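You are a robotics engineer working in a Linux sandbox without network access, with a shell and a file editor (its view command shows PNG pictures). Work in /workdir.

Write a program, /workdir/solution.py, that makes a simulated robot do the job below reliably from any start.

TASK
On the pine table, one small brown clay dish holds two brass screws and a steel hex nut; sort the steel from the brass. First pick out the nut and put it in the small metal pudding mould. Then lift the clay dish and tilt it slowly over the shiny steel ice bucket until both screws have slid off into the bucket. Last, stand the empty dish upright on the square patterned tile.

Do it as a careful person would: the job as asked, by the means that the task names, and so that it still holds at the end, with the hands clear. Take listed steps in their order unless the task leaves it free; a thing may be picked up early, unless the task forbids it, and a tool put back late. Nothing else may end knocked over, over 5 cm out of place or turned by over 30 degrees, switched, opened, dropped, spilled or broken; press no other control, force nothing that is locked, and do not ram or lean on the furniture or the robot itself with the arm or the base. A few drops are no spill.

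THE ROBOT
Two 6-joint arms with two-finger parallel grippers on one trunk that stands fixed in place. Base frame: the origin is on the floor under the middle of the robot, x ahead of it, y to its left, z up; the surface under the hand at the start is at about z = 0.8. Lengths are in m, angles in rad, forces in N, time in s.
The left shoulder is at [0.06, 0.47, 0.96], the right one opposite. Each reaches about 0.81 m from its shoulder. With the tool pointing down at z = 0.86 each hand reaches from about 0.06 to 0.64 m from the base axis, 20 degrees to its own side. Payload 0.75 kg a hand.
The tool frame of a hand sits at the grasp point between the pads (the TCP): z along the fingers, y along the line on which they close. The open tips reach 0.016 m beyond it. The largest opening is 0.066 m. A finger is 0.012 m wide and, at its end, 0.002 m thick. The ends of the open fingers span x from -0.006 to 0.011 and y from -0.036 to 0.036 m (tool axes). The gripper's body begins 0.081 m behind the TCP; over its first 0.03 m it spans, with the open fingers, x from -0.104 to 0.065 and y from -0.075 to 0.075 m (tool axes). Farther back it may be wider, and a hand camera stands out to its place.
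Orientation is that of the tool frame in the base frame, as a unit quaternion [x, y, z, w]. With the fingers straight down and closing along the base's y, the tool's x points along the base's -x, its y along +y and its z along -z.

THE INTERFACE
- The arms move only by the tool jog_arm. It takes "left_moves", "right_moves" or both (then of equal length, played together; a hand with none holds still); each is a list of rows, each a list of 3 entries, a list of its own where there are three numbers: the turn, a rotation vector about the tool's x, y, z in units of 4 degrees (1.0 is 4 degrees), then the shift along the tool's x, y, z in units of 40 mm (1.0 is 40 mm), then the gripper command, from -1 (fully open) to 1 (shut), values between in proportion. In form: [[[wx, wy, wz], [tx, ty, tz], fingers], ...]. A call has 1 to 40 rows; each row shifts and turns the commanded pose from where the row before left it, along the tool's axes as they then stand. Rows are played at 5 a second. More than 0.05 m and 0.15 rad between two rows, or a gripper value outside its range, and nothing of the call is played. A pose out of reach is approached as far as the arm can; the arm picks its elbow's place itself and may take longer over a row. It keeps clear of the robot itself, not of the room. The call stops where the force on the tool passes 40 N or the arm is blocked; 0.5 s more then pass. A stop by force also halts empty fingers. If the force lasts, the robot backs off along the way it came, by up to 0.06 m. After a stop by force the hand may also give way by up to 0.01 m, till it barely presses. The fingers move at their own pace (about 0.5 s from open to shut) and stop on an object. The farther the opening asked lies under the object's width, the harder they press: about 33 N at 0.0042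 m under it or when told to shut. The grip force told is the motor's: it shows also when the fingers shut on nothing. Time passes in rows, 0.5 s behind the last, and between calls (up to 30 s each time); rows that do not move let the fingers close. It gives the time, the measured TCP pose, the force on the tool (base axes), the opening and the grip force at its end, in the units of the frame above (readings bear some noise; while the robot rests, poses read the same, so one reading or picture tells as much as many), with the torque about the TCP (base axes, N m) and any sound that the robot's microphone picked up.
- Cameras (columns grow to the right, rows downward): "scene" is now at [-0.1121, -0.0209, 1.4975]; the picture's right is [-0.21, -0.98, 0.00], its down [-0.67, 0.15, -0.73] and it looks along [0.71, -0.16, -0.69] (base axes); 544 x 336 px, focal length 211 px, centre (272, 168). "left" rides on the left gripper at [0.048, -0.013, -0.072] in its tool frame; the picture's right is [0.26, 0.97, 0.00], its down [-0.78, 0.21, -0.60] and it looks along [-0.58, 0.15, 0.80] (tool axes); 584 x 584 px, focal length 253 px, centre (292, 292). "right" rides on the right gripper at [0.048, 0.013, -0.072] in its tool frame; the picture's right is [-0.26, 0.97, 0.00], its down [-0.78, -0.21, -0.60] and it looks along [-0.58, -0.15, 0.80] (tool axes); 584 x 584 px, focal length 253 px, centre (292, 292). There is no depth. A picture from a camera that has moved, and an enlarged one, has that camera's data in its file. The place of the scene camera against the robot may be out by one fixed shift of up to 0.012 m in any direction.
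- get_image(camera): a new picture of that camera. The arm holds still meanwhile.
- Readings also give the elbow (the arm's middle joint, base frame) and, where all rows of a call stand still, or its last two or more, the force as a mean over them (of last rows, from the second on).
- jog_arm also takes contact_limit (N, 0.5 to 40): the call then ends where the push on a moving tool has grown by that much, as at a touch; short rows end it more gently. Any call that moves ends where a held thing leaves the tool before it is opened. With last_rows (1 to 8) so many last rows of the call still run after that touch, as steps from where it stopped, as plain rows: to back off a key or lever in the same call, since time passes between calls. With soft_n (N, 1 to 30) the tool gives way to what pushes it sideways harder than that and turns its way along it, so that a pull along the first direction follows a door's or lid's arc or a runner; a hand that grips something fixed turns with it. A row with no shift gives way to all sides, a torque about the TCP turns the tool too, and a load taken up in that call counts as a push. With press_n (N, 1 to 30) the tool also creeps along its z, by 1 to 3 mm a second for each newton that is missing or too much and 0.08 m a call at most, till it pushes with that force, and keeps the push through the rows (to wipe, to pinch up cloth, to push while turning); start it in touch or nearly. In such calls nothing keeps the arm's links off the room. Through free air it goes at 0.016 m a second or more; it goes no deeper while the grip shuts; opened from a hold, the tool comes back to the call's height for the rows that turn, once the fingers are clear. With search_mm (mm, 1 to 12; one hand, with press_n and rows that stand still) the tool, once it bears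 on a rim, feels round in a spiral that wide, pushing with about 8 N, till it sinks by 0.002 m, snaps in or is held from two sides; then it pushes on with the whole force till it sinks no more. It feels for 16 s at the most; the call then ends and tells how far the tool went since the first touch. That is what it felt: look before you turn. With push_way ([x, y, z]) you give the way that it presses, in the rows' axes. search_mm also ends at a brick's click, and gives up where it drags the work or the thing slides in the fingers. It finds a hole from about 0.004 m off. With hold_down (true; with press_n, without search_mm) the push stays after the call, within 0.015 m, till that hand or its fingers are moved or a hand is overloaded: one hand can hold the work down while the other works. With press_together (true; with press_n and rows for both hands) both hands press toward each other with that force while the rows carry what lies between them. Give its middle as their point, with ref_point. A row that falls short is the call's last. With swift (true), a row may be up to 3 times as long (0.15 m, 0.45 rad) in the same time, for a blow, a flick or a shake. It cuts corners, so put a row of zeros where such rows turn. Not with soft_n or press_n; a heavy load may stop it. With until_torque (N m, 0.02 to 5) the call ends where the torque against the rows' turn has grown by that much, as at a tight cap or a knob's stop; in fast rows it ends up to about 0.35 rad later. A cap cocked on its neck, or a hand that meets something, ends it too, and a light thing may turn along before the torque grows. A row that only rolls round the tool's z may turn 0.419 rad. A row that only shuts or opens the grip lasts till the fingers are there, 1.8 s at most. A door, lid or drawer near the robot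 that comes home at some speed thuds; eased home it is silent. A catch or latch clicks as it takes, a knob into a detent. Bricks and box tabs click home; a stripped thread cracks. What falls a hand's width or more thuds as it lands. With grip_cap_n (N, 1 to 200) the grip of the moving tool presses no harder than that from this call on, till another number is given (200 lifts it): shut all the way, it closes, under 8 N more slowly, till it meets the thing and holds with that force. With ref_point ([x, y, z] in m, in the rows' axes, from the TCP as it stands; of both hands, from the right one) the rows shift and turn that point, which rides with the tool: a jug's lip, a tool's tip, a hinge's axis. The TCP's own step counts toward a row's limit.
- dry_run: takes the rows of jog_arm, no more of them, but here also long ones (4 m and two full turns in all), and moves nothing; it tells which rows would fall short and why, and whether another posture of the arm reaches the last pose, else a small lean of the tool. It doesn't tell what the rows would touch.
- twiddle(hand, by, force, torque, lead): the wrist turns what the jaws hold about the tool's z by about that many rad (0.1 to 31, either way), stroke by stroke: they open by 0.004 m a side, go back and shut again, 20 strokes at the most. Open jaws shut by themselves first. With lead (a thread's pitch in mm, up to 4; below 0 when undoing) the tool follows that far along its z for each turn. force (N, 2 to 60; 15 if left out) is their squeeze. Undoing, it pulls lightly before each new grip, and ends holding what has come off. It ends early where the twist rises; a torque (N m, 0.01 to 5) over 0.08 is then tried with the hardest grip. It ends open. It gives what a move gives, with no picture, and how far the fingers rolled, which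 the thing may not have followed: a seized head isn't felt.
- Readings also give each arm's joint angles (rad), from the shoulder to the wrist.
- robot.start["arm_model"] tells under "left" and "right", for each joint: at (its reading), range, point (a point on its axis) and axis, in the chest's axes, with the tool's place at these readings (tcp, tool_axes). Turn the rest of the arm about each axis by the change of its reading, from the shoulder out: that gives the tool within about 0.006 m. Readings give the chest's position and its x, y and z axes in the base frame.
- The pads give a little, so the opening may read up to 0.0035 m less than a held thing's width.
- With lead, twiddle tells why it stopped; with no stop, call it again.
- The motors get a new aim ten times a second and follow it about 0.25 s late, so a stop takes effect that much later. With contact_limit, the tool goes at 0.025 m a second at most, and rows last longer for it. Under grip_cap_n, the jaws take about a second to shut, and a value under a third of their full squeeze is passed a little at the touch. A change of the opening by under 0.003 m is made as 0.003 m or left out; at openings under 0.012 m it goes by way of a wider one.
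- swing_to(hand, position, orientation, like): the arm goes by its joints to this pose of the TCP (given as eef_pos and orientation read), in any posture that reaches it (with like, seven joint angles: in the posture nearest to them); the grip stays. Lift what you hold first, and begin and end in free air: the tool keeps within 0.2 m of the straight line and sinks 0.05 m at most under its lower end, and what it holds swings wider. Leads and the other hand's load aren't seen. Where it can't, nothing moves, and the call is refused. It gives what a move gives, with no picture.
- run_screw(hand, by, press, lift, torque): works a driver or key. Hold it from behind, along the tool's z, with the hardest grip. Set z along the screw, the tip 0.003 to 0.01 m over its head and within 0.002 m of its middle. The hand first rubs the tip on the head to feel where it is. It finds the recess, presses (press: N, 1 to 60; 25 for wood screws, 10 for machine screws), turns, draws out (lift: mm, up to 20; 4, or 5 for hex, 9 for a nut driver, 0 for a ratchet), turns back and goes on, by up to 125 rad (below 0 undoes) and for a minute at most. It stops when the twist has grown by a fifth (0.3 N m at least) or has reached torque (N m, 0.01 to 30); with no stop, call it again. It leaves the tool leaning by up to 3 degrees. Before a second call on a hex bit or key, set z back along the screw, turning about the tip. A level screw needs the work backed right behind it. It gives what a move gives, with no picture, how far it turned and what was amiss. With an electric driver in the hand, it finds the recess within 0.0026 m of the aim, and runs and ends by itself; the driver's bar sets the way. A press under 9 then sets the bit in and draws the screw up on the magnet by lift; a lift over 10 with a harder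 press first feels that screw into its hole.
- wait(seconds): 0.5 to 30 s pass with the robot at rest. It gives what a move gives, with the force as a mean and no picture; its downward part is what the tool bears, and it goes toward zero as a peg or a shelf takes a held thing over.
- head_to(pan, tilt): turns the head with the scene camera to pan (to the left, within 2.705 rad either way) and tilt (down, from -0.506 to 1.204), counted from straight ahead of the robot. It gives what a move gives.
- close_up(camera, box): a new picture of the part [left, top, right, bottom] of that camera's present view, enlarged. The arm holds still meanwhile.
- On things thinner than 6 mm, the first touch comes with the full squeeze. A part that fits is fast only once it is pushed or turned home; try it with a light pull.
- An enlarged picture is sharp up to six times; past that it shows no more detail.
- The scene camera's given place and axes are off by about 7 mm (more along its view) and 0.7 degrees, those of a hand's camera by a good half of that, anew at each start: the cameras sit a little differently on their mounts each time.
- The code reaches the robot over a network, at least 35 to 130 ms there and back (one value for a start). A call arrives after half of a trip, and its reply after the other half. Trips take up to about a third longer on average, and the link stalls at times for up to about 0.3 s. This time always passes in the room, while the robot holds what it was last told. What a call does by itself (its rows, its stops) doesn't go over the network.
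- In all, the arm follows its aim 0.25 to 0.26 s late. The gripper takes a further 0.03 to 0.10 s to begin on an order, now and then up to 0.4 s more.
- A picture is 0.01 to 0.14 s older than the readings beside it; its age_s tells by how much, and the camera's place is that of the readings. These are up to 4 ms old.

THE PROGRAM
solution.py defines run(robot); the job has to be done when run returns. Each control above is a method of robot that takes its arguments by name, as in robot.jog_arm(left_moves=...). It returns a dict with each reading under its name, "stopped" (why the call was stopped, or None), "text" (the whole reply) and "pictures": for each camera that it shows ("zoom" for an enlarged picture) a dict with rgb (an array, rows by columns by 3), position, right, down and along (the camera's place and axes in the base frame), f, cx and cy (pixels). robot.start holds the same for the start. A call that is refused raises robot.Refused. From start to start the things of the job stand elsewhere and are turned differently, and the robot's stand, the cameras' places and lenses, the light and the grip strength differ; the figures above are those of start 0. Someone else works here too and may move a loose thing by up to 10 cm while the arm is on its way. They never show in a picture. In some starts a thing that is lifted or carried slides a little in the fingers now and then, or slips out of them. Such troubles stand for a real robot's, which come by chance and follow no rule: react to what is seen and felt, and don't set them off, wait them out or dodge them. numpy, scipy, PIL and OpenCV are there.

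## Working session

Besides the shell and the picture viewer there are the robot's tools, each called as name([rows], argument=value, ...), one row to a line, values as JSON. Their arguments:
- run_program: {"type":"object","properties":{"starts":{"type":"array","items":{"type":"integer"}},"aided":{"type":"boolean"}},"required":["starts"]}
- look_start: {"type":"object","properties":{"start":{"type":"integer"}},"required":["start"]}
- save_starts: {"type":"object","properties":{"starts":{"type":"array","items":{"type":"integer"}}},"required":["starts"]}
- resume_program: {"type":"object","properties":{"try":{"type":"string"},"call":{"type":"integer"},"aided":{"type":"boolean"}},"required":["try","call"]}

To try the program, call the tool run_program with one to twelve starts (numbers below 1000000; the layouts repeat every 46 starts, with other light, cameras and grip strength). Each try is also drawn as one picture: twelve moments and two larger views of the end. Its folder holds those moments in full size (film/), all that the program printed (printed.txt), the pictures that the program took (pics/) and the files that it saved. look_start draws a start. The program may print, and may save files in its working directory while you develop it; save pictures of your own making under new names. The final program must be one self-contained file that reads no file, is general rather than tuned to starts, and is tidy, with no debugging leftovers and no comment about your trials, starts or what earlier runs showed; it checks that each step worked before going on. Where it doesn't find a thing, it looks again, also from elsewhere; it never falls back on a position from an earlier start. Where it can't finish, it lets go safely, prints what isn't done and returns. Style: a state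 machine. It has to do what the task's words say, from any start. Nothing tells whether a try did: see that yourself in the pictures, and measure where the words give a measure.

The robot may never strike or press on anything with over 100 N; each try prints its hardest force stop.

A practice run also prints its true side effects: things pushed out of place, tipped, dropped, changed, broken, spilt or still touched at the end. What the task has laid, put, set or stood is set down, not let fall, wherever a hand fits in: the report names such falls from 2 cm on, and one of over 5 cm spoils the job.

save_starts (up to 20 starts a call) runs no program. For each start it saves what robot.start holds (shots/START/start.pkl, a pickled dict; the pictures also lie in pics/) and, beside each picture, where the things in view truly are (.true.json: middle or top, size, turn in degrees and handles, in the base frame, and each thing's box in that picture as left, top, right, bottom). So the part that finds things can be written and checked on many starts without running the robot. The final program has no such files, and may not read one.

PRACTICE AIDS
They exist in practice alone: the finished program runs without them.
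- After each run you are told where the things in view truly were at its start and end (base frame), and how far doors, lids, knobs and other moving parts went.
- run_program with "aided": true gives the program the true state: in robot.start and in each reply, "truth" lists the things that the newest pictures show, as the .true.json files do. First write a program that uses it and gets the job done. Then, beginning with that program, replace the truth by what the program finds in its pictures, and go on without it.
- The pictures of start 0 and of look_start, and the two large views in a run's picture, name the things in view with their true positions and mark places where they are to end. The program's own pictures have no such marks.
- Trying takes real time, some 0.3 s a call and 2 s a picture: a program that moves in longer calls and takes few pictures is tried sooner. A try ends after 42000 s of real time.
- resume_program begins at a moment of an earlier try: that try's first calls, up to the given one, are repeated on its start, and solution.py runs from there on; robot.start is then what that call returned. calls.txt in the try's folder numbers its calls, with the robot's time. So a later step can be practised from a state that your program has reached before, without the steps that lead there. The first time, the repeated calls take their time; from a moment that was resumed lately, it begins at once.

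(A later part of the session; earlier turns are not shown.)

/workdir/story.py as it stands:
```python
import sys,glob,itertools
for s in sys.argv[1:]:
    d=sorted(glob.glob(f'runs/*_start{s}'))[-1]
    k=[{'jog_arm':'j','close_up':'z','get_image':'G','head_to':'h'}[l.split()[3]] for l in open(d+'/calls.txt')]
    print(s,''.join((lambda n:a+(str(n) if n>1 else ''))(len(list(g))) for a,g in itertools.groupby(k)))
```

View /workdir/runs/056_start2039/pics/061_right.png

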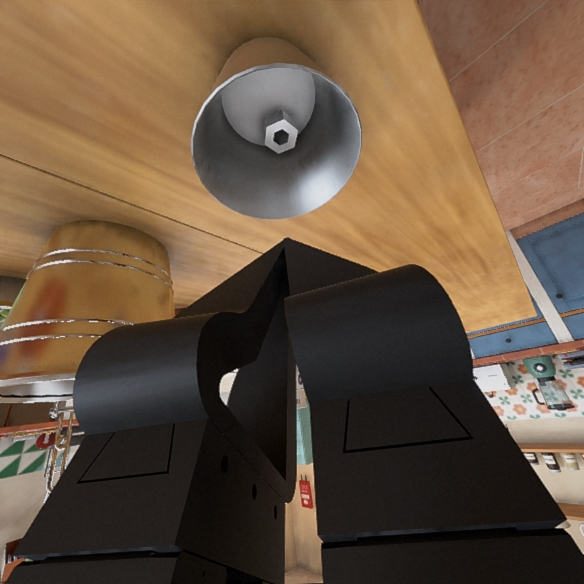

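View /workdir/runs/056_start2039/film.png

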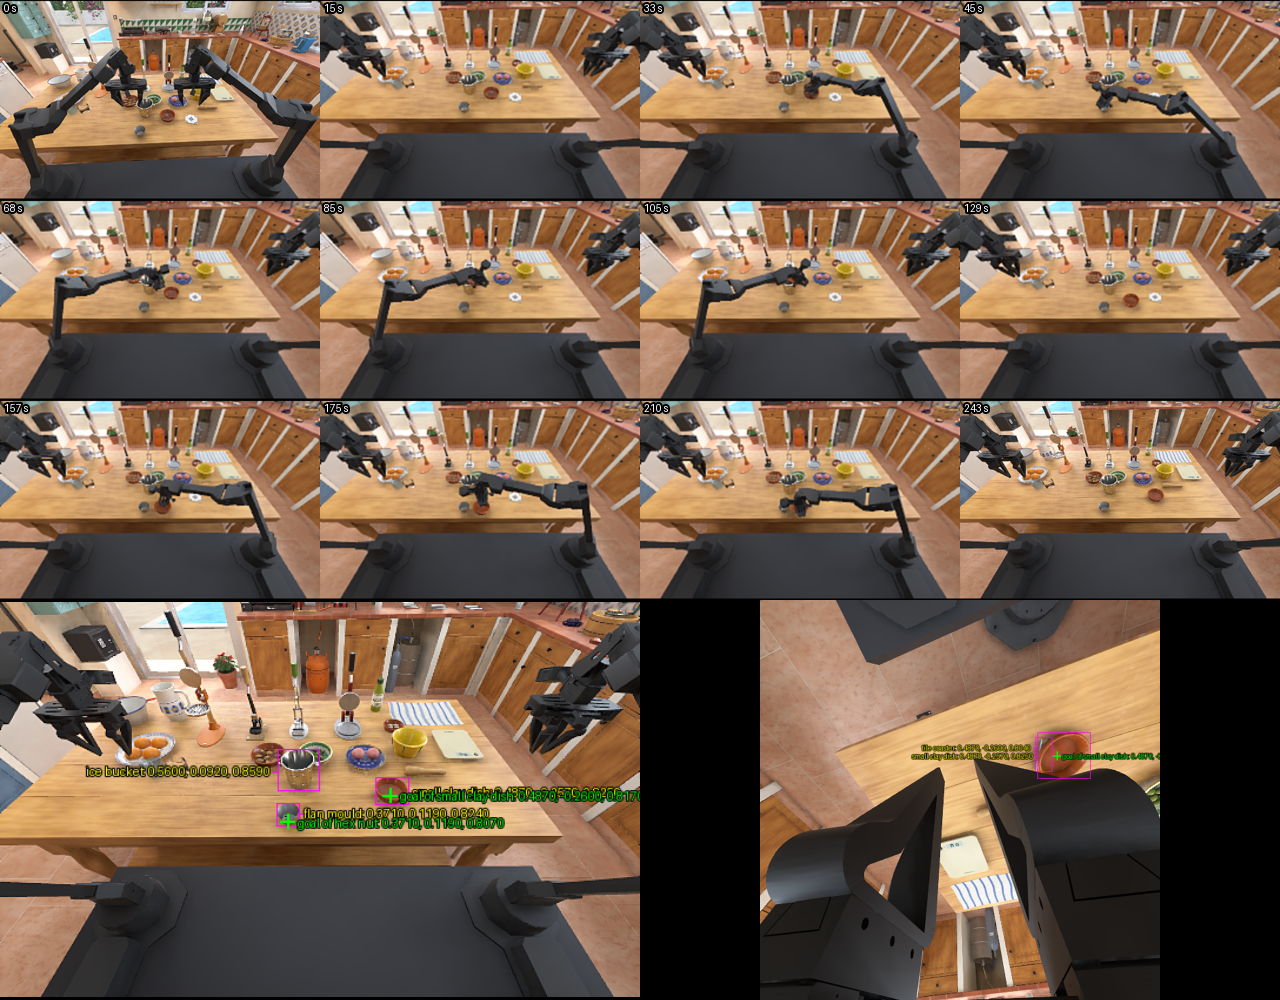

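run_program(starts=[2041,2042,2043,2045,2046,2047,2049,2050,2051,2053,2054,2055])

```text
start 2041: the program ran to its end; ended at 220 s after 201 calls; force stops 0; side effects: none; picture: runs/057_start2041/film.png
truly, at the start (base frame, m): hex nut middle [0.531, -0.019, 0.81], turned 93.0 degrees; flan mould middle [0.388, 0.147, 0.824], turned 133.0 degrees; small clay dish middle [0.52, -0.02, 0.817], turned 90.0 degrees; ice bucket middle [0.56, 0.15, 0.859], turned 90.0 degrees; brass screw middle [0.512, 0.003, 0.81], turned 89.0 degrees; brass screw middle [0.519, -0.04, 0.81], turned 96.0 degrees; tile coaster middle [0.503, -0.294, 0.804], turned 94.0 degrees
truly, at the end (base frame, m): flan mould middle [0.388, 0.147, 0.824], turned 133.0 degrees; small clay dish middle [0.501, -0.292, 0.825], turned -12.0 degrees; ice bucket middle [0.56, 0.15, 0.859], turned 90.0 degrees; brass screw middle [0.544, 0.15, 0.808], turned -107.0 degrees; brass screw middle [0.533, 0.157, 0.807], turned 67.0 degrees; tile coaster middle [0.503, -0.294, 0.804], turned 94.0 degrees
truly, parts that move: almond cracker lever turns from 0 (shut) to 80 (open) degrees: -0 at the start, -0 to -0 on the way, -0 at the end

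start 2042: the program ran to its end; ended at 180 s after 153 calls; force stops 0; side effects: none; picture: runs/057_start2042/film.png
truly, at the start (base frame, m): hex nut middle [0.531, 0.041, 0.81], turned 93.0 degrees; flan mould middle [0.354, 0.134, 0.824], turned -108.0 degrees; small clay dish middle [0.52, 0.041, 0.817], turned 90.0 degrees; ice bucket middle [0.56, 0.211, 0.859], turned 90.0 degrees; brass screw middle [0.512, 0.064, 0.81], turned 89.0 degrees; tile coaster middle [0.378, -0.099, 0.804], turned 76.0 degrees
truly, at the end (base frame, m): hex nut middle [0.354, 0.137, 0.808], turned 21.0 degrees; flan mould middle [0.354, 0.134, 0.824], turned -108.0 degrees; small clay dish middle [0.378, -0.099, 0.825], turned 51.0 degrees; ice bucket middle [0.56, 0.211, 0.859], turned 90.0 degrees; tile coaster middle [0.378, -0.099, 0.804], turned 76.0 degrees
Not done: the screws are not both in the bucket

start 2043: the program ran to its end; ended at 222 s after 190 calls; force stops 0; side effects: none; picture: runs/057_start2043/film.png
truly, at the start (base frame, m): flan mould middle [0.419, 0.242, 0.824], turned 50.0 degrees; small clay dish middle [0.52, 0.011, 0.817], turned 90.0 degrees; ice bucket middle [0.56, 0.181, 0.859], turned 90.0 degrees; tile coaster middle [0.42, -0.164, 0.804], turned -60.0 degrees
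truly, at the end (base frame, m): hex nut middle [0.416, 0.238, 0.808], turned 136.0 degrees; flan mould middle [0.419, 0.241, 0.824], turned 50.0 degrees; small clay dish middle [0.413, -0.16, 0.825], turned -7.0 degrees; ice bucket middle [0.56, 0.181, 0.859], turned 90.0 degrees; brass screw middle [0.588, 0.175, 0.807], turned -109.0 degrees; brass screw middle [0.54, 0.204, 0.808], turned 36.0 degrees; tile coaster middle [0.42, -0.164, 0.804], turned -60.0 degrees
truly, parts that move: almond cracker lever turns from 0 (shut) to 80 (open) degrees: -0 at the start, -0 to -0 on the way, -0 at the end; olive pitter lever turns from 0 (shut) to 80 (open) degrees: -0 at the start, -0 to -0 on the way, -0 at the end
Setback: the right camera does not find the dish standing

start 2045: the program ran to its end; ended at 188 s after 167 calls; force stops 0; side effects: none; picture: runs/057_start2045/film.png
truly, at the start (base frame, m): flan mould middle [0.386, 0.143, 0.824], turned -95.0 degrees; small clay dish middle [0.52, 0.068, 0.817], turned 90.0 degrees; ice bucket middle [0.56, 0.238, 0.859], turned 90.0 degrees; tile coaster middle [0.493, -0.119, 0.804], turned -72.0 degrees
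truly, at the end (base frame, m): hex nut middle [0.381, 0.138, 0.808], turned 132.0 degrees; flan mould middle [0.386, 0.143, 0.824], turned -95.0 degrees; small clay dish middle [0.491, -0.117, 0.825], turned 12.0 degrees; ice bucket middle [0.56, 0.238, 0.859], turned 90.0 degrees; brass screw middle [0.549, 0.257, 0.808], turned -137.0 degrees; brass screw middle [0.56, 0.237, 0.808], turned -166.0 degrees; tile coaster middle [0.493, -0.119, 0.804], turned -72.0 degrees
truly, parts that move: almond cracker lever turns from 0 (shut) to 80 (open) degrees: -0 at the start, -0 to -0 on the way, -0 at the end

start 2046: the program ran to its end; ended at 180 s after 169 calls; force stops 0; side effects: none; picture: runs/057_start2046/film.png
truly, at the start (base frame, m): hex nut middle [0.581, 0.136, 0.81], turned 93.0 degrees; flan mould middle [0.434, 0.293, 0.824], turned 4.0 degrees; small clay dish middle [0.57, 0.136, 0.817], turned 90.0 degrees; ice bucket middle [0.61, 0.306, 0.859], turned 90.0 degrees; brass screw middle [0.562, 0.159, 0.81], turned 89.0 degrees; brass screw middle [0.569, 0.116, 0.81], turned 96.0 degrees; tile coaster middle [0.54, -0.044, 0.804], turned -118.0 degrees
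truly, at the end (base frame, m): hex nut middle [0.436, 0.297, 0.808], turned -16.0 degrees; flan mould middle [0.434, 0.293, 0.824], turned 4.0 degrees; small clay dish middle [0.541, -0.044, 0.825], turned 60.0 degrees; ice bucket middle [0.61, 0.306, 0.859], turned 90.0 degrees; brass screw middle [0.621, 0.293, 0.808], turned -80.0 degrees; brass screw middle [0.633, 0.323, 0.807], turned 123.0 degrees; tile coaster middle [0.54, -0.044, 0.804], turned -118.0 degrees
truly, parts that move: almond cracker lever turns from 0 (shut) to 80 (open) degrees: -0 at the start, -0 to -0 on the way, -0 at the end

start 2047: the program ran to its end; ended at 139 s after 126 calls; force stops 0; side effects: none; picture: runs/057_start2047/film.png
truly, at the start (base frame, m): hex nut middle [0.531, -0.157, 0.81], turned 93.0 degrees; flan mould middle [0.37, 0.023, 0.824], turned -71.0 degrees; small clay dish middle [0.52, -0.157, 0.817], turned 90.0 degrees; ice bucket middle [0.565, 0.041, 0.859], turned 87.0 degrees; brass screw middle [0.512, -0.134, 0.81], turned 89.0 degrees; brass screw middle [0.519, -0.177, 0.81], turned 96.0 degrees; tile coaster middle [0.52, -0.415, 0.804], turned 45.0 degrees
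truly, at the end (base frame, m): hex nut middle [0.375, 0.027, 0.808], turned 119.0 degrees; flan mould middle [0.371, 0.022, 0.824], turned -70.0 degrees; small clay dish middle [0.516, -0.418, 0.825], turned 45.0 degrees; ice bucket middle [0.565, 0.041, 0.859], turned 87.0 degrees; brass screw middle [0.539, 0.034, 0.813], turned -93.0 degrees; brass screw middle [0.547, 0.047, 0.807], turned -16.0 degrees; tile coaster middle [0.52, -0.415, 0.804], turned 45.0 degrees
truly, parts that move: almond cracker lever turns from 0 (shut) to 80 (open) degrees: -0 at the start, -0 to -0 on the way, -0 at the end; olive pitter lever turns from 0 (shut) to 80 (open) degrees: -0 at the start, -0 to -0 on the way, -0 at the end

start 2049: the program ran to its end; ended at 204 s after 190 calls; force stops 0; side effects: none; picture: runs/057_start2049/film.png
truly, at the start (base frame, m): hex nut middle [0.531, 0.018, 0.81], turned 93.0 degrees; flan mould middle [0.425, 0.156, 0.824], turned 151.0 degrees; small clay dish middle [0.52, 0.018, 0.817], turned 90.0 degrees; ice bucket middle [0.56, 0.188, 0.859], turned 90.0 degrees; brass screw middle [0.512, 0.041, 0.81], turned 89.0 degrees; tile coaster middle [0.422, -0.157, 0.804], turned -150.0 degrees
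truly, at the end (base frame, m): hex nut middle [0.424, 0.152, 0.808], turned 104.0 degrees; flan mould middle [0.424, 0.155, 0.824], turned 152.0 degrees; small clay dish middle [0.418, -0.153, 0.825], turned -14.0 degrees; ice bucket middle [0.56, 0.188, 0.859], turned 90.0 degrees; brass screw middle [0.553, 0.165, 0.807], turned 178.0 degrees; brass screw middle [0.575, 0.191, 0.807], turned 96.0 degrees; tile coaster middle [0.422, -0.157, 0.804], turned -150.0 degrees
Setback: the right camera does not find the dish standing

start 2050: the program ran to its end; ended at 227 s after 206 calls; force stops 0; side effects: none; picture: runs/057_start2050/film.png
truly, at the start (base frame, m): hex nut middle [0.581, 0.15, 0.81], turned 93.0 degrees; flan mould middle [0.39, 0.261, 0.824], turned 55.0 degrees; small clay dish middle [0.57, 0.15, 0.817], turned 90.0 degrees; ice bucket middle [0.611, 0.305, 0.859], turned 84.0 degrees; brass screw middle [0.562, 0.173, 0.81], turned 89.0 degrees; brass screw middle [0.569, 0.13, 0.81], turned 96.0 degrees; tile coaster middle [0.578, -0.027, 0.804], turned 52.0 degrees
truly, at the end (base frame, m): hex nut middle [0.398, 0.265, 0.808], turned 66.0 degrees; flan mould middle [0.39, 0.261, 0.824], turned 55.0 degrees; small clay dish middle [0.58, -0.027, 0.825], turned 57.0 degrees; ice bucket middle [0.611, 0.305, 0.859], turned 84.0 degrees; brass screw middle [0.595, 0.298, 0.807], turned -74.0 degrees; brass screw middle [0.61, 0.287, 0.813], turned 161.0 degrees; tile coaster middle [0.578, -0.027, 0.804], turned 52.0 degrees

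start 2051: the program ran to its end; ended at 310 s after 284 calls; force stops 0; side effects: none; picture: runs/057_start2051/film.png
truly, at the start (base frame, m): hex nut middle [0.581, -0.126, 0.81], turned 93.0 degrees; flan mould middle [0.488, 0.119, 0.824], turned -56.0 degrees; small clay dish middle [0.57, -0.126, 0.817], turned 90.0 degrees; ice bucket middle [0.61, 0.044, 0.859], turned 90.0 degrees; brass screw middle [0.562, -0.103, 0.81], turned 89.0 degrees; brass screw middle [0.569, -0.146, 0.81], turned 96.0 degrees; tile coaster middle [0.435, -0.285, 0.804], turned 69.0 degrees
truly, at the end (base frame, m): hex nut middle [0.491, 0.114, 0.808], turned 48.0 degrees; flan mould middle [0.49, 0.117, 0.824], turned -53.0 degrees; small clay dish middle [0.434, -0.281, 0.825], turned -54.0 degrees; ice bucket middle [0.61, 0.044, 0.859], turned 90.0 degrees; brass screw middle [0.64, 0.04, 0.808], turned -103.0 degrees; brass screw middle [0.603, 0.055, 0.807], turned 163.0 degrees; tile coaster middle [0.435, -0.285, 0.804], turned 68.0 degrees
Setback: the dish slipped from the fingers

start 2053: the program did not end by itself; ended at 7 s after 11 calls; force stops 0; side effects: none; picture: runs/057_start2053/film.png
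truly, at the start (base frame, m): flan mould middle [0.363, 0.077, 0.824], turned -170.0 degrees; small clay dish middle [0.52, -0.074, 0.817], turned 90.0 degrees; ice bucket middle [0.56, 0.207, 0.859], turned 97.0 degrees; brass screw middle [0.519, -0.094, 0.81], turned 96.0 degrees; tile coaster middle [0.394, -0.234, 0.804], turned -114.0 degrees
truly, at the end (base frame, m): hex nut middle [0.531, -0.074, 0.81], turned 93.0 degrees; flan mould middle [0.363, 0.077, 0.824], turned -170.0 degrees; small clay dish middle [0.52, -0.074, 0.817], turned 90.0 degrees; ice bucket middle [0.56, 0.207, 0.859], turned 97.0 degrees; brass screw middle [0.512, -0.051, 0.81], turned 89.0 degrees; brass screw middle [0.519, -0.094, 0.81], turned 96.0 degrees; tile coaster middle [0.394, -0.234, 0.804], turned -114.0 degrees

start 2054: the program ran to its end; ended at 188 s after 175 calls; force stops 0; side effects: none; picture: runs/057_start2054/film.png
truly, at the start (base frame, m): flan mould middle [0.39, 0.063, 0.824], turned 178.0 degrees; small clay dish middle [0.57, -0.06, 0.817], turned 90.0 degrees; ice bucket middle [0.61, 0.11, 0.859], turned 90.0 degrees; brass screw middle [0.569, -0.08, 0.81], turned 96.0 degrees; tile coaster middle [0.55, -0.215, 0.804], turned 56.0 degrees
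truly, at the end (base frame, m): flan mould middle [0.389, 0.062, 0.824], turned 179.0 degrees; small clay dish middle [0.564, -0.229, 0.825], turned 71.0 degrees; ice bucket middle [0.61, 0.11, 0.859], turned 90.0 degrees; brass screw middle [0.598, 0.122, 0.808], turned 53.0 degrees; brass screw middle [0.638, 0.117, 0.807], turned 108.0 degrees; tile coaster middle [0.559, -0.226, 0.804], turned 48.0 degrees
Setback: the tile is not where it was

start 2055: the program ran to its end; ended at 210 s after 190 calls; force stops 0; side effects: none; picture: runs/057_start2055/film.png
truly, at the start (base frame, m): hex nut middle [0.531, 0.056, 0.81], turned 93.0 degrees; flan mould middle [0.394, 0.25, 0.824], turned -81.0 degrees; small clay dish middle [0.52, 0.056, 0.817], turned 90.0 degrees; ice bucket middle [0.56, 0.226, 0.859], turned 90.0 degrees; brass screw middle [0.512, 0.079, 0.81], turned 89.0 degrees; brass screw middle [0.519, 0.036, 0.81], turned 96.0 degrees; tile coaster middle [0.445, -0.144, 0.804], turned -120.0 degrees
truly, at the end (base frame, m): hex nut middle [0.388, 0.254, 0.808], turned 63.0 degrees; flan mould middle [0.394, 0.25, 0.824], turned -81.0 degrees; small clay dish middle [0.452, -0.141, 0.825], turned -37.0 degrees; ice bucket middle [0.56, 0.226, 0.859], turned 90.0 degrees; brass screw middle [0.573, 0.208, 0.807], turned -115.0 degrees; brass screw middle [0.556, 0.219, 0.808], turned -127.0 degrees; tile coaster middle [0.445, -0.144, 0.804], turned -120.0 degrees
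truly, parts that move: almond cracker lever turns from 0 (shut) to 80 (open) degrees: -0 at the start, -0 to -0 on the way, -0 at the end
Setback: the right camera does not find the dish standing
```

```bash
cd /workdir; ls -la runs/057_start2053 runs/057_start2053/pics; cat runs/057_start2053/printed.txt; cut -c1-160 runs/057_start2053/calls.txt; python story.py 2042 2043 2049 2055 2051; cat runs/057_start2042/printed.txt; free -m; nproc
```

```text
runs/057_start2053:
total 1292
drwxr-xr-x   4 agent agent    4096 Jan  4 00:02 .
drwxr-xr-x 284 agent agent   12288 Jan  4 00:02 ..
-rw-r--r--   1 agent agent     189 Jan  1  1970 calls.txt
drwxr-xr-x   2 agent agent    4096 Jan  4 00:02 film
-rw-r--r--   1 agent agent 1200478 Jan  1  1970 film.png
drwxr-xr-x   2 agent agent    4096 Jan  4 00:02 pics
-rw-r--r--   1 agent agent       0 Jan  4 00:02 printed.txt
-rw-r--r--   1 agent agent   87814 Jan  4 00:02 solution.py

runs/057_start2053/pics:
total 3864
drwxr-xr-x 2 agent agent   4096 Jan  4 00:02 .
drwxr-xr-x 4 agent agent   4096 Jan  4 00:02 ..
-rw-r--r-- 1 agent agent    196 Jan  1  1970 000_left.json
-rw-r--r-- 1 agent agent 533892 Jan  1  1970 000_left.png
-rw-r--r-- 1 agent agent    198 Jan  1  1970 000_right.json
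-rw-r--r-- 1 agent agent 496243 Jan  1  1970 000_right.png
-rw-r--r-- 1 agent agent    197 Jan  1  1970 000_scene.json
-rw-r--r-- 1 agent agent 286933 Jan  1  1970 000_scene.png
-rw-r--r-- 1 agent agent    198 Jan  1  1970 002_left.json
-rw-r--r-- 1 agent agent 532276 Jan  1  1970 002_left.png
-rw-r--r-- 1 agent agent    197 Jan  1  1970 004_right.json
-rw-r--r-- 1 agent agent 493563 Jan  1  1970 004_right.png
-rw-r--r-- 1 agent agent    197 Jan  1  1970 007_scene.json
-rw-r--r-- 1 agent agent 289490 Jan  1  1970 007_scene.png
-rw-r--r-- 1 agent agent    197 Jan  1  1970 008_zoom.json
-rw-r--r-- 1 agent agent 282800 Jan  1  1970 008_zoom.png
-rw-r--r-- 1 agent agent    198 Jan  1  1970 009_zoom.json
-rw-r--r-- 1 agent agent 249865 Jan  1  1970 009_zoom.png
-rw-r--r-- 1 agent agent    197 Jan  1  1970 010_zoom.json
-rw-r--r-- 1 agent agent 223008 Jan  1  1970 010_zoom.png
-rw-r--r-- 1 agent agent    198 Jan  1  1970 011_zoom.json
-rw-r--r-- 1 agent agent 254263 Jan  1  1970 011_zoom.png
-rw-r--r-- 1 agent agent    197 Jan  1  1970 012_zoom.json
-rw-r--r-- 1 agent agent 229749 Jan  1  1970 012_zoom.png
1 1.2 s jog_arm
2 1.3 s get_image
3 4.4 s jog_arm
4 4.5 s get_image
5 5.8 s head_to
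6 5.8 s get_image
7 6.0 s close_up
8 6.3 s close_up
9 6.5 s close_up
10 6.8 s close_up
11 7.1 s close_up
2042 jGjGhGz11j2z4Gj2Gj6z4Gj2Gj5Gjz6j2z4GjGj4Gj4GjGzjzj3G2jz4j8z13j2Gjz13j2GjGjGj2GjGjz13j
2043 jGjGhGz11j2z4Gj3Gj8z4GjGj5Gjz6j2z4GjGj2Gj3GjGzjzj3G2jz4j9z11j2Gjz11j2z4Gj3Gj2z11j2z4GjGj3Gj3Gjz4j9z13
2049 jGjGhGz11j2z4Gj3Gj6z4Gj3Gj5Gjz6j2z4Gj2Gj3Gj3GjGzjzj3G2jz4j9z11j2Gjz11j2z4Gj2Gj2z11j2z4GjGjGj3Gjz4j10z13
2055 jGjGhGz11j2z4Gj3Gj6z4Gj2Gj5Gjz6j2z4Gj3Gj4Gj3GjGzjzj3G2jz4j9z11j2Gjz11j2z4GjGj2z11j2z4GjGj4Gj3Gjz4j7z13
2051 jGjGhGz11j2z4Gj3Gj6z4j9z11j2z4Gj2GjGj8z4Gj2Gj5Gjz6j2z4Gj2Gj2Gj3Gjz4j9z6j2z4GjGjGj3Gj5z11j2z4Gj3Gj2Gj7GjGzjzj3G2jz4j9z11j2Gjz11j2z4Gj2Gj3Gj3Gjz4j9z13
Not done: the screws are not both in the bucket
               total        used        free      shared  buff/cache   available
Mem:            3984         316        3715          13         152        3667
Swap:              0           0           0
2
```

View /workdir/runs/057_start2042/film.png

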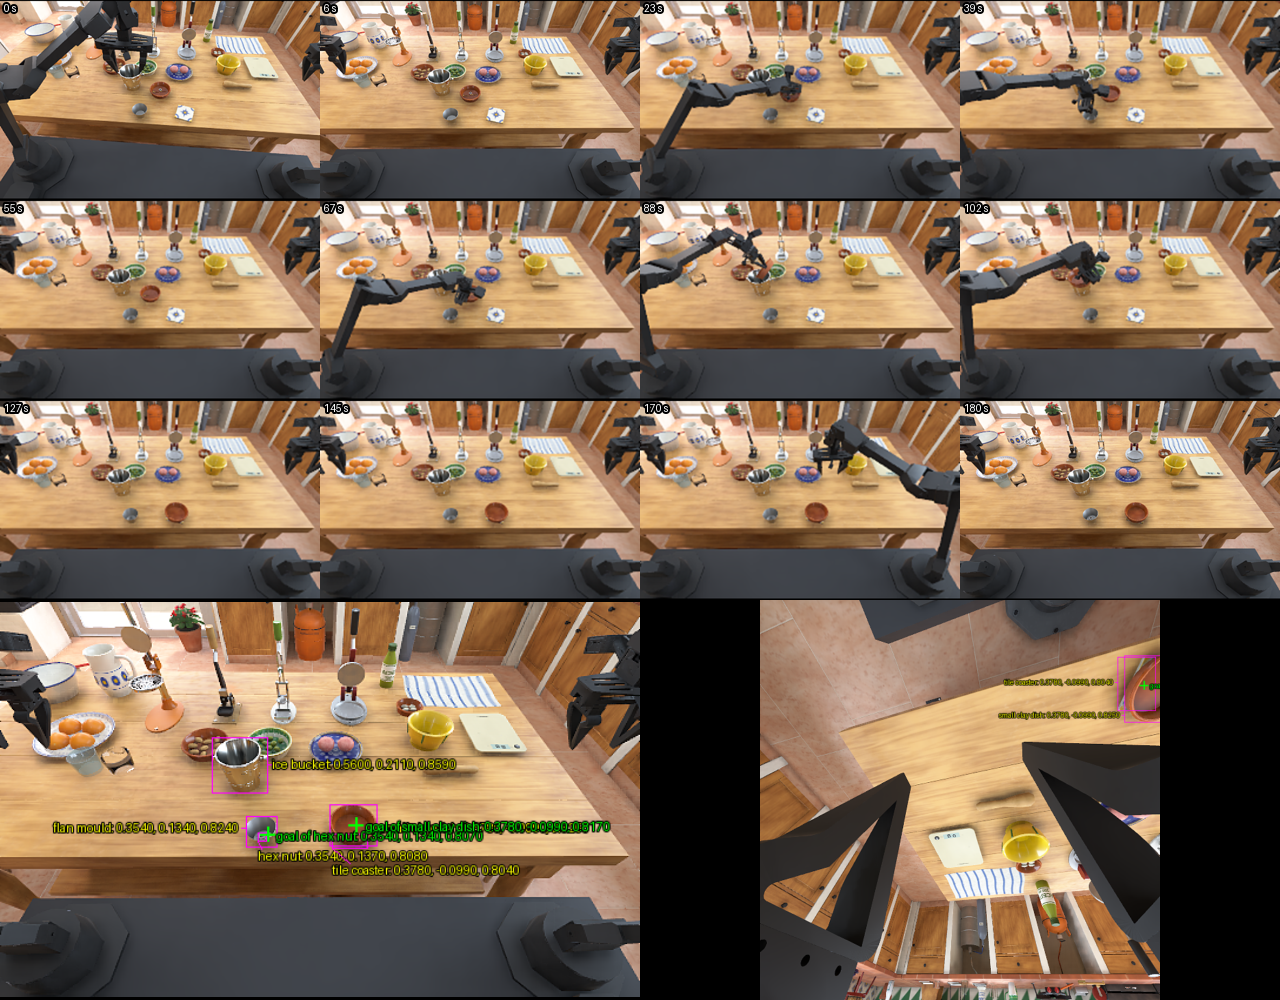

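```bash
cd /workdir && cat src/40_vision.py
```

```text
# ---------------------------------------------------------------- seeing

LEAST_SCORE = {"dish": 0.6, "mould": 0.65, "bucket": 0.6, "tile": 0.35}
TRUNK_TINT, FINGER_TINT = (0.995, 1.0, 1.06), (1.085, 1.0, 0.975)  # red, green and blue of the robot's dark greys


def ramp(value, low, high):
    return np.clip((value - low) / (high - low), 0, 1).astype(np.float32)


def balance(rgb, tint):
    """Gains that bring a picture to the usual brightness, and its darkest part, which is the robot, to this tint."""
    colours = cv2.blur(rgb.astype(np.float32), (5, 5)).reshape(-1, 3) + 1
    dark = colours[colours.max(1) <= np.percentile(colours.max(1), 25)]
    return np.float32(tint / np.median(dark / dark[:, 1:2], 0) * 165 / np.percentile(colours[:, 1], 75))


class View:
    """A picture with its camera, its colour measures and a mask of what the robot does not hide."""

    def __init__(self, picture):
        self.eye, self.focal = np.array(picture["position"], float), picture["f"]
        self.middle = np.array([picture["cx"], picture["cy"]]) - 0.5
        left, _, right = np.linalg.svd(np.array([picture["right"], picture["down"], picture["along"]]))
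        self.axes = left @ right
        raw = cv2.GaussianBlur(picture["rgb"].astype(np.float32), (0, 0), 0.7)
        colours = np.moveaxis(raw * picture["gains"], -1, 0)
        self.hue = (colours[1] - colours[2]) / np.maximum(colours[0] - colours[2], 45)  # from red (0) to yellow (1)
        red, green, blue = np.log(colours + 6)
        redness, self.yellow = red - green, green - blue
        redness = np.where(raw[..., 0] > 248, np.maximum(redness, 0.6 * self.yellow), redness)  # glare clips red first
        wood = (redness > 0.05) & (redness < 0.4) & (self.yellow > 0.22) & (self.yellow < 0.65) & (green > 4.4)
        samples = np.array([redness, self.yellow, green])[:, wood]
        wood_red, wood_yellow, wood_light = np.median(samples, 1) if wood.any() else (0.26, 0.45, 5.1)
        self.wood = 1 - ramp(np.hypot(redness - wood_red, (self.yellow - wood_yellow) / 2), 0.08, 0.2)
        self.light = green - np.float32(wood_light)
        self.clay = ramp(redness - wood_red, 0.04, 0.24)
        self.grey = 1 - ramp(np.hypot(redness - 0.03, self.yellow - 0.02), 0.12, 0.36)
        self.white = self.grey * ramp(self.light, -0.45, -0.05)
        self.cool = blue - red
        self.blue = ramp(self.cool, 0.0, 0.25)
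        self.seen = np.ones(green.shape, np.float32)
        self.tip, self.lean = None, np.eye(3)

    def straighten(self, lean):
        """Turns a hand camera about the hand's tip, so that what seemed to lean like this stands upright."""
        self.eye, self.axes, self.lean = self.tip + (self.eye - self.tip) @ lean, self.axes @ lean, self.lean @ lean

    def project(self, points):
        local = (points - self.eye) @ self.axes.T
        return np.clip(self.middle + self.focal * local[..., :2] / np.maximum(local[..., 2:], 0.004), -4000, 4000)

    def sample(self, image, pixels):
        """The image's values at these pixels, zero outside it."""
        flat = pixels.reshape(-1, 2).astype(np.float32)
        padded = np.pad(flat, ((0, -len(flat) % 1024), (0, 0))).reshape(-1, 1024, 2)
        return cv2.remap(image, padded, None, cv2.INTER_LINEAR).ravel()[:len(flat)].reshape(pixels.shape[:-1])

    def at(self, image, points):
        return self.sample(image, self.project(points))

    def crossing(self, points, z):
        """Where the lines of sight to these points cross a height."""
        return self.eye + (points - self.eye) * (z - self.eye[2]) / (points[..., 2:] - self.eye[2])

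    def covers(self, place, radius, height, points):
        """Which of the points are in line with an upright cylinder."""
        crossings = [self.crossing(points, place[2] + z) for z in np.linspace(0, height, 8)]
        return level(np.array(crossings) - place).min(0) < radius

    def clear_of(self, things, points):
        """Which of the points none of these things hides or stands on."""
        return ~np.any([self.covers(place, SHAPES[kind].reach + 0.004, SHAPES[kind].height, points)
                        for kind, place in things.items()], 0)

    def under(self, things, points):
        """Which of the points these things stand on, or hide close behind them."""
        return np.any([~self.clear_of({kind: place}, points) & (level(points - place) < SHAPES[kind].reach + 0.04)
                       for kind, place in things.items()], 0)

    def mean(self, image, pixels):
        """The mean over the visible pixels of each row, and the share of them that is visible."""
        weight = self.sample(self.seen, pixels)
        return (self.sample(image, pixels) * weight).sum(-1) / (weight.sum(-1) + 1e-3), weight.mean(-1)

    def hide_balls(self, centres, radii):
        for pixel, radius in zip(self.project(centres), self.focal * radii / length(centres - self.eye)):
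            cv2.circle(self.seen, tuple(pixel.astype(int).tolist()), int(1.1 * radius), 0, -1)

    def hide(self, points):
        cv2.fillConvexPoly(self.seen, cv2.convexHull(self.project(points).astype(np.int32)), 0)


def outline(view, points):
    """Stations on the outline of a convex body: the two points that each lies between, its share, its normal."""
    pixels = view.project(points)
    first = cv2.convexHull(pixels.astype(np.float32), returnPoints=False).ravel()
    second = np.roll(first, -1)
    sides = pixels[second] - pixels[first]
    ends = np.r_[0, np.cumsum(np.minimum(length(sides), 300) + 1e-6)]
    along = np.linspace(0, ends[-1], int(np.clip(ends[-1] / 5, 24, 300)), endpoint=False)
    side = np.searchsorted(ends, along, "right") - 1
    normals = sides[side] @ [[0, -1], [1, 0]] / (length(sides[side])[:, None] + 1e-9)
    return first[side], second[side], ((along - ends[side]) / np.diff(ends)[side])[:, None], normals


def find_edges(view, image, pixels, normals, span):
    """Where the image falls most steeply along each normal, whether it does, and whether that place is in view."""
    steps = np.arange(-span - 3, span + 3.01, 0.5)
    probes = pixels[:, None] + steps[:, None] * normals[:, None]
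    values = view.sample(image, probes)
    visible = (view.sample(view.seen, probes) > 0.99) & np.isfinite(values)
    visible = cv2.erode(visible.astype(np.uint8), np.ones((1, 11), np.uint8)) > 0
    fall = (-2 * gaussian_filter1d(np.nan_to_num(values), 2.0, order=1) * visible)[:, 6:-6]
    steps = steps[6:-6]
    best = np.clip(np.argmax(fall * np.exp(-0.5 * (steps / span) ** 2), 1), 1, len(steps) - 2)
    before, peak, after = (fall[np.arange(len(best)), best + shift] for shift in (-1, 0, 1))
    found = (peak > 0.04) & (before > 0) & (after > 0) & (before + after < 2 * peak)
    offset = steps[best] + 0.25 * np.clip((before - after) / np.minimum(before - 2 * peak + after, -1e-9), -2, 2)
    return pixels + offset[:, None] * normals, found, visible[:, visible.shape[1] // 2]


def fit_outlines(view, bodies, images, start, spread, spans):
    """Moves a model till the outlines of bodies(state) lie on edges of the images.

    Returns the state and the share of the first body's visible outline that then lies on an edge.
    """
    state, spread = np.array(start, float), np.array(spread)
    for span in spans:
        matches, visible = [], []
        for points, image in zip(bodies(state), images):
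            first, second, share, normals = outline(view, points)
            pixels = view.project(points[first] * (1 - share) + points[second] * share)
            edges, found, in_view = find_edges(view, image, pixels, normals, span)
            matches.append((first[found], second[found], share[found], normals[found], edges[found]))
            visible.append(in_view.sum())

        def misses(trial):
            return np.concatenate([((view.project(points[i] * (1 - w) + points[j] * w) - edges) * normals).sum(1)
                                   for points, (i, j, w, normals, edges) in zip(bodies(trial), matches)])

        for _ in range(4):
            miss = misses(state)
            slopes = np.stack([(misses(state + 1e-3 * step) - miss) / 1e-3 for step in np.diag(spread)], 1)
            weights = 0.25 / (1 + (miss / max(1.0, span / 3)) ** 2) ** 2
            state -= spread * np.linalg.solve(slopes.T @ (slopes * weights[:, None]) + np.eye(len(state)),
                                              slopes.T @ (weights * miss) + (state - start) / spread)
    tolerance = max(2.0, 0.0015 * view.focal / length(bodies(state)[0] - view.eye).mean())
    return state, (np.abs(misses(state)[:len(matches[0][0])]) < tolerance).sum() / max(visible[0], 16)


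def likeness(view, body, image, places):
    """How well the body's silhouette, at each place, is filled and not exceeded by the image."""
    pixels = view.project(places[:, None] + body)
    directions = ring(1.0, 0.0, 16)[:, :2]
    border = np.take_along_axis(pixels, np.argmax(pixels @ directions.T, 1)[..., None], 1)
    centre = border.mean(1, keepdims=True)
    inside, inside_seen = view.mean(image, np.hstack([centre + (border - centre) * k for k in (0.3, 0.65, 0.88)]))
    outside, outside_seen = view.mean(image, np.hstack([centre + (border - centre) * k for k in (1.12, 1.25)]))
    return (inside - outside) * ramp(np.minimum(inside_seen, outside_seen), 0.1, 0.35)


def places_round(centre, radius, step, heights=(0.0,)):
    offsets = np.stack(combinations(*[np.arange(-radius, radius + step / 2, step)] * 2, heights), -1)
    return centre + offsets[length(offsets[:, :2]) <= radius]


def silhouette(kind, count=48):
    """Points whose hull is what shows of a thing in its telling colour."""
    rings = {"dish": [(0.0512, 0.0), (0.0602, 0.0285), (0.0575, 0.033)], "mould": [(0.0375, 0.049)],
             "bucket": [(0.0625, 0.118)], "tile": [(0.046, 0.008)]}[kind]
    return np.vstack([ring(radius, z, count) for radius, z in rings])


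def telling_image(view, kind):
    return {"dish": view.clay, "tile": np.maximum(view.white, view.blue)}.get(kind, view.grey)


def score(view, kind, places):
    """How much the picture looks as if a thing of this kind stood at each place (at best about 1)."""
    def around(image, radii):
        spots = np.vstack([ring(radius, SHAPES[kind].height, 12) for radius in radii])
        return view.mean(image, view.project(places[:, None] + spots))[0]

    value = likeness(view, silhouette(kind, 16), telling_image(view, kind), places)
    star, glaze = [0.011, 0.015], [0.028, 0.034]  # radii of the tile's blue star and of the white round it
    if kind == "tile":
        value *= ramp(around(view.white, glaze), 0.5, 0.85)
        value *= ramp(around(view.light, glaze) - around(view.light, star), 0.0, 0.12)
        value *= ramp(around(view.cool, star) - around(view.cool, glaze), -0.02, 0.06)
    if kind == "mould":
        value *= ramp(around(view.white, glaze), 0.95, 0.75)
    if kind == "bucket":
        value *= ramp(around(ramp(view.light, -0.4, -0.9), [0.015, 0.03, 0.04]), 0.0, 0.3)
    return value


def likeliest(view, kind, places):
    """The three places, well apart, at which a thing of this kind seems most likely to stand."""
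    scores = score(view, kind, places)
    for _ in range(3):
        place = places[np.argmax(scores)]
        yield place
        scores[length(places - place) < 0.06] = -1


def locate(view, kind, places):
    """Where among these places a thing of this kind stands, or None."""
    scores = score(view, kind, places)
    if scores.max() < LEAST_SCORE[kind]:
        return None
    view.note = scores.max(), 0
    place = places[np.argmax(scores)]
    place = places[(scores > 0.9 * scores.max()) & (level(places - place) < 0.02)].mean(0)
    if kind in ("tile", "bucket"):
        return place
    body = silhouette(kind)
    fits = [fit_outlines(view, lambda s: [s + body], [telling_image(view, kind)], start, [0.02] * 3, (10, 6, 4, 3))
            for start in place + np.outer([0, -0.04, 0.04], view.eye - place)]
    state, share = max(fits, key=lambda each: each[1])
    view.note = scores.max(), share
    middle = body[:, 2].mean() * UP
    return view.crossing(state + middle, place[2] + middle[2]) - middle if share > 0.5 else None


def align(view, kind, expected, radius):
    """Fits the dish or the mould in a hand's view and straightens the view by it.  Returns its place, or None."""
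    def fit(start, shapes, images, spans):
        return fit_outlines(view, lambda s: [s[:3] + shape @ turn(s[3:]).T for shape in shapes], images, start,
                            [0.02, 0.02, 0.01, 0.05, 0.05, 1e-5], spans)

    shape, image = silhouette(kind), telling_image(view, kind)
    places = places_round(expected, radius, radius / 10, (-0.008, 0, 0.008))
    likeliest = places[np.argmax(score(view, kind, places))]
    fits = [fit(np.r_[start, 0, 0, 0], [shape], [image], (*wide, 24, 16, 10, 6, 4, 3))
            for start, wide in ((expected, ()), (expected, (60, 40)), (likeliest, ()))]
    state, share = max(fits, key=lambda each: each[1])
    if kind == "dish":
        mouth = view.project(state[:3] + ring(0.051, SHAPES[kind].height) @ turn(state[3:]).T).astype(np.int32)
        inside = cv2.fillConvexPoly(np.full_like(image, np.nan), cv2.convexHull(mouth), 1) * -view.yellow
        state, share = fit(state, [shape, ring(0.046, DISH_FLOOR)], [image, inside], (10, 6, 4, 3))
    view.note = [each[1] for each in fits] + [share]
    if share < 0.5:
        return None
    view.straighten(turn(state[3:]))
    return view.tip + (state[:3] - view.tip) @ turn(state[3:])


def finger_body(gap, sign, backs, pad=0.0):
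    """Corners of a stretch of one finger, from the tip in tool axes."""
    back, front, outer = combinations(backs, [0, 1], [0, 1])
    x = np.where(front, 0.006 + 0.2 * back + pad, -0.004 - 0.34 * back - pad)
    y = gap / 2 + np.where(outer, 0.0015 + 0.44 * back + pad, 0.093 * back - pad)
    return np.stack([x, sign * y, pad - back], -1)


def camera_error(view, pose, gap):
    """By how much, in tool axes, the fingers show shifted in their own camera; None if they can't be made out."""
    tip, axes = pose
    dark = 1 - np.exp(view.light / 2)
    shifts = places_round(np.zeros(3), 0.014, 0.001)
    ends = [finger_body(gap, sign, [0, 0.02]) @ axes.T for sign in (-1, 1)]
    shift = shifts[np.argmax(sum(likeness(view, end, dark, tip + shifts @ axes.T) for end in ends))]
    view.seen[:] = 0
    for end in ends:
        centre = view.project(tip + axes @ shift + end[:4].mean(0))
        cv2.circle(view.seen, tuple(centre.astype(int).tolist()), int(0.28 * view.focal), 1, -1)
    fingers = [finger_body(gap, sign, [0, 0.04]) for sign in (-1, 1)]
    shift, share = fit_outlines(view, lambda s: [tip + (finger + s) @ axes.T for finger in fingers], [dark] * 2,
                                shift, [0.005] * 3, (10, 6, 4, 3))
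    view.note = share
    return shift if share > 0.6 else None


def level_grid(centre, radius, step=0.001):
    offsets = np.arange(-radius, radius + step / 2, step)
    return centre + np.stack([*np.meshgrid(offsets, offsets, indexing="ij"), np.zeros((len(offsets),) * 2)], -1)


def shrunk(mask, cells):
    return cv2.erode(mask.astype(np.uint8), np.ones((cells, cells), np.uint8)) > 0


def resemblance(view, earlier, kind, place):
    """How well what the arms and the dish leave in sight of a thing matches an earlier view (NaN if too little)."""
    height, radius = SHAPES[kind].height, level(silhouette(kind)).max()
    cells = level_grid(place + height / 2 * UP, radius + height * 0.7)
    free, details = view.covers(place, radius, height, cells), []
    enough = 0.12 * free.sum()
    for each in (view, earlier):
        hiding = np.maximum(each.grey * (each.light < -0.3), each.clay * (kind != "dish"))
        free &= shrunk(shrunk(each.at(hiding, cells) > 0.5, 6) == 0, 20)
        light = each.at(each.light, cells)
        details.append(cv2.GaussianBlur(light, (0, 0), 1.5) - cv2.GaussianBlur(light, (0, 0), 4))
    view.note = free.sum(), details, free
    return np.corrcoef(details[0][free], details[1][free])[0, 1] if free.sum() > enough else np.nan


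def hexagon(angle):
    return NUT_WIDTH / np.sqrt(3) * heading(angle + degrees(30, 330, 60))


def find_nut(view, ground, radius, depth_doubt=1e-5):
    """The nut, if it lies flat near this point of the ground; the ground's height is known within depth_doubt."""
    step = 0.0007
    places = level_grid(ground + NUT_HEIGHT * UP, radius + 0.014, step)
    flat = view.at(view.white * view.seen, places)
    x, y = np.meshgrid(*[np.arange(-20, 21) * step] * 2, indexing="ij")
    angles, scores = degrees(0, 55, 5), []
    for angle in angles:
        across = np.abs(np.stack([x, y, 0 * x], -1) @ heading(angle + degrees(0, 120, 60)).T).max(-1)
        face, rim, hole = (across < 0.008) & (across > 0.005), (across > 0.0092) & (across < 0.012), across < 0.003
        pattern = face / face.sum() - rim / rim.sum() - 0.5 * hole / hole.sum()
        scores.append(cv2.filter2D(flat, -1, pattern.astype(np.float32), borderType=cv2.BORDER_CONSTANT))
    best = np.unravel_index(np.argmax(scores), np.shape(scores))
    view.note = np.max(scores),
    if np.max(scores) < 0.38:
        return None
    state = fit_outlines(view, lambda s: [s[:3] + hexagon(s[3])], [view.white],
                         np.r_[places[best[1:]], angles[best[0]]], [0.01, 0.01, depth_doubt, 0.2], (5, 4, 3))[0]
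    return Part("nut", state[:3] - NUT_HEIGHT * UP, state[3] + np.pi / 6)


def patches(cells, image, edge, core, most=480):
    """The points of each small patch, no mere line, in which the image passes one level and partly a higher one."""
    mask = cv2.morphologyEx((image > edge).astype(np.uint8), cv2.MORPH_OPEN, np.ones((3, 3), np.uint8))
    labels = cv2.connectedComponents(cv2.dilate(mask, np.ones((4, 4), np.uint8)))[1] * mask
    sizes, cores = (np.bincount(labels.ravel(), weights.ravel()) for weights in (mask, mask * (image > core)))
    return [cells[labels == label] for label in np.flatnonzero((sizes > 60) & (sizes < most) & (cores > 0.1 * sizes))]


def metal(view, cells):
    """How much each cell of a millimetre grid looks like steel, and like a thin piece of brass."""
    yellow = cv2.GaussianBlur(view.at(view.yellow, cells), (0, 0), 0.8)
    return np.array([view.at(view.grey * (view.light > -0.6), cells),
                     cv2.morphologyEx(yellow, cv2.MORPH_TOPHAT, np.ones((13, 13), np.uint8))])


def loose_parts(view, cells, bare, least_brass, before=0.0):
    """The nuts and screws, however they lie, on those cells that should be bare, less what was there before."""
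    steel, brass = (metal(view, cells) - before) * (bare & shrunk(view.at(view.seen, cells) > 0.99, 7))
    found = [("nut", points) for points in patches(cells, steel, 0.5, 0.8)]
    found += [("screw", points) for points in patches(cells, brass, 0.1, least_brass)]
    parts = []
    for kind, points in found:
        axes = np.linalg.svd(points[:, :2] - points[:, :2].mean(0), full_matrices=False)[2]
        short, long = np.sort(np.ptp(points[:, :2] @ axes.T, axis=0))
        centre = points.mean(0)
        view.note = getattr(view, "note", []) + [(kind, len(points), round(long * 1e3), round(short * 1e3), centre[:2].round(3).tolist())]
        shaped = short > 0.0055 and (long < 0.03 if kind == "nut" else 0.017 < long < 0.075)
        if shaped and bareness(view, centre[None], 0.035)[0] > 0.5:
            litter = np.vstack([points[:0], *[other for _, other in found if other is not points]])
            parts.append(Part(kind, centre - 0.003 * UP, bearing(axes[1]), litter=litter))
    return parts


def floor_in_sight(view, kind, place):
    """A millimetre grid just over a vessel's floor, and which of its cells the camera sees through the mouth."""
    shape = SHAPES[kind]
    cells = level_grid(place + (shape.floor + 0.003) * UP, shape.hollow[1])
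    through = level(view.crossing(cells, place[2] + shape.height) - place) < shape.hollow[1] - 0.001
    return cells, through & (level(cells - place) < shape.hollow[0] + 0.003) & (view.at(view.seen, cells) > 0.99)


def find_brass(view, dish):
    """Points, a millimetre apart, that brass covers in the dish."""
    cells, in_sight = floor_in_sight(view, "dish", dish)
    hue = view.at(view.hue, cells)
    clay = np.percentile(view.at(view.hue, dish + np.vstack([ring(0.047, 0.012), ring(0.05, 0.022)])), 88)
    view.note = clay, np.percentile(hue[in_sight], 98) if in_sight.any() else 0
    brass = in_sight & (hue > clay + 0.09) & (view.at(view.yellow, cells) > 0.45)
    labels = cv2.connectedComponents(cv2.dilate(brass.astype(np.uint8), np.ones((2, 2), np.uint8)))[1] * brass
    return cells[brass & (np.bincount(labels.ravel())[labels] >= 20)]


def holds_nut(view, mould):
    """Whether the mould's floor has a small spot that is darker than all round it, as a nut's hole or side is."""
    cells, in_sight = floor_in_sight(view, "mould", mould)
    pits = cv2.morphologyEx(view.at(view.light, cells), cv2.MORPH_BLACKHAT, np.ones((13, 13), np.uint8))
    pits *= shrunk(in_sight, 5) & (level(cells - mould) < 0.02)
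    view.note = in_sight.sum(), np.sort(pits.ravel())[-20]
    return (pits > 0.16).sum() >= 20


def screws_in(view, bucket):
    """How many screws show in the bucket: as thin marks on its bright floor, or as brass that leans on its wall."""
    rim, places = silhouette("bucket"), places_round(bucket, 0.06, 0.004)
    place = places[np.argmax(likeness(view, rim, view.grey, places))]
    place = fit_outlines(view, lambda s: [s + rim], [view.grey], place, [0.02, 0.02, 0.01], (16, 10, 6, 4))[0]
    cells = level_grid(place + SHAPES["bucket"].floor * UP, 0.07)
    radius, brass = level(cells - place), metal(view, cells)[1]
    dark = cv2.morphologyEx(view.at(view.light, cells), cv2.MORPH_BLACKHAT, np.ones((11, 11), np.uint8)) > 0.25
    marks = (dark | (brass > 0.2)) & (radius < 0.039)
    tinted = marks & (brass > 0.07)
    lying = patches(cells, (marks & ~shrunk(~tinted, 11)) * (1 + tinted), 0, 1, 5 * SCREW_AREA)
    on_wall = cells[(brass > 0.3) & (radius < 0.056)]
    for points in lying:  # the wall mirrors what lies near it
        on_wall = on_wall[cKDTree(points).query(on_wall)[0] > 0.025]
    view.note = place + 0.006 * UP, marks, [len(points) for points in lying], len(on_wall)
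    return sum(1 + (len(points) > 1.5 * SCREW_AREA) for points in lying) + (len(on_wall) > 0.3 * SCREW_AREA)


def stands_on_tile(view, first, things):
    """Whether the dish stands where the tile was last seen, with no more than the tile's corners showing."""
    cells = level_grid(things["dish"], 0.11)
    showing = (view.at(np.maximum(view.grey, view.blue), cells) > 0.5) & (level(cells - things["dish"]) > 0.08)
    showing &= shrunk(first.at(first.wood, cells) > 0.5, 7) & view.clear_of(without(things, "tile"), cells)
    view.note = showing.sum()
    return level(things["dish"] - things["tile"]) < 0.015 and showing.sum() < 100


def table_front(view, beyond):
    """How near the table's top reaches, going towards the robot from this distance."""
    x, y = np.meshgrid(np.arange(beyond, 0.1, -0.004), np.arange(-0.3, 0.3, 0.01), indexing="ij")
    light = view.at(view.light, np.stack([x, y, np.full_like(x, TABLE_Z)], -1))
    dark = np.median(light, 1) < np.median(light[:5]) - 0.2
    return x[np.argmax(np.convolve(np.r_[dark, [True] * 3], np.ones(3), "valid") == 3) - 1, 0]


def bareness(view, spots, radius, movable=None):
    """The share of plain table round each spot; what lies under the movable things counts as table."""
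    points = spots[:, None] + np.vstack([ring(radius * share, 0.0, 16) for share in (0.4, 0.7, 1.0)])
    return np.maximum(view.at(view.wood, points), view.under(movable or {}, points)).mean(1)


def hand_view(picture, pose, gap, error, lean):
    view = View(picture)
    view.tip, view.eye = pose[0], view.eye - pose[1] @ error
    for sign in (-1, 1):
        view.hide(pose[0] + finger_body(gap, sign, [0, 0.065], 0.0012) @ pose[1].T)
        view.hide(pose[0] + finger_body(gap, sign, [0.055, 0.08], 0.002) @ pose[1].T)
    view.straighten(lean)
    return view
```

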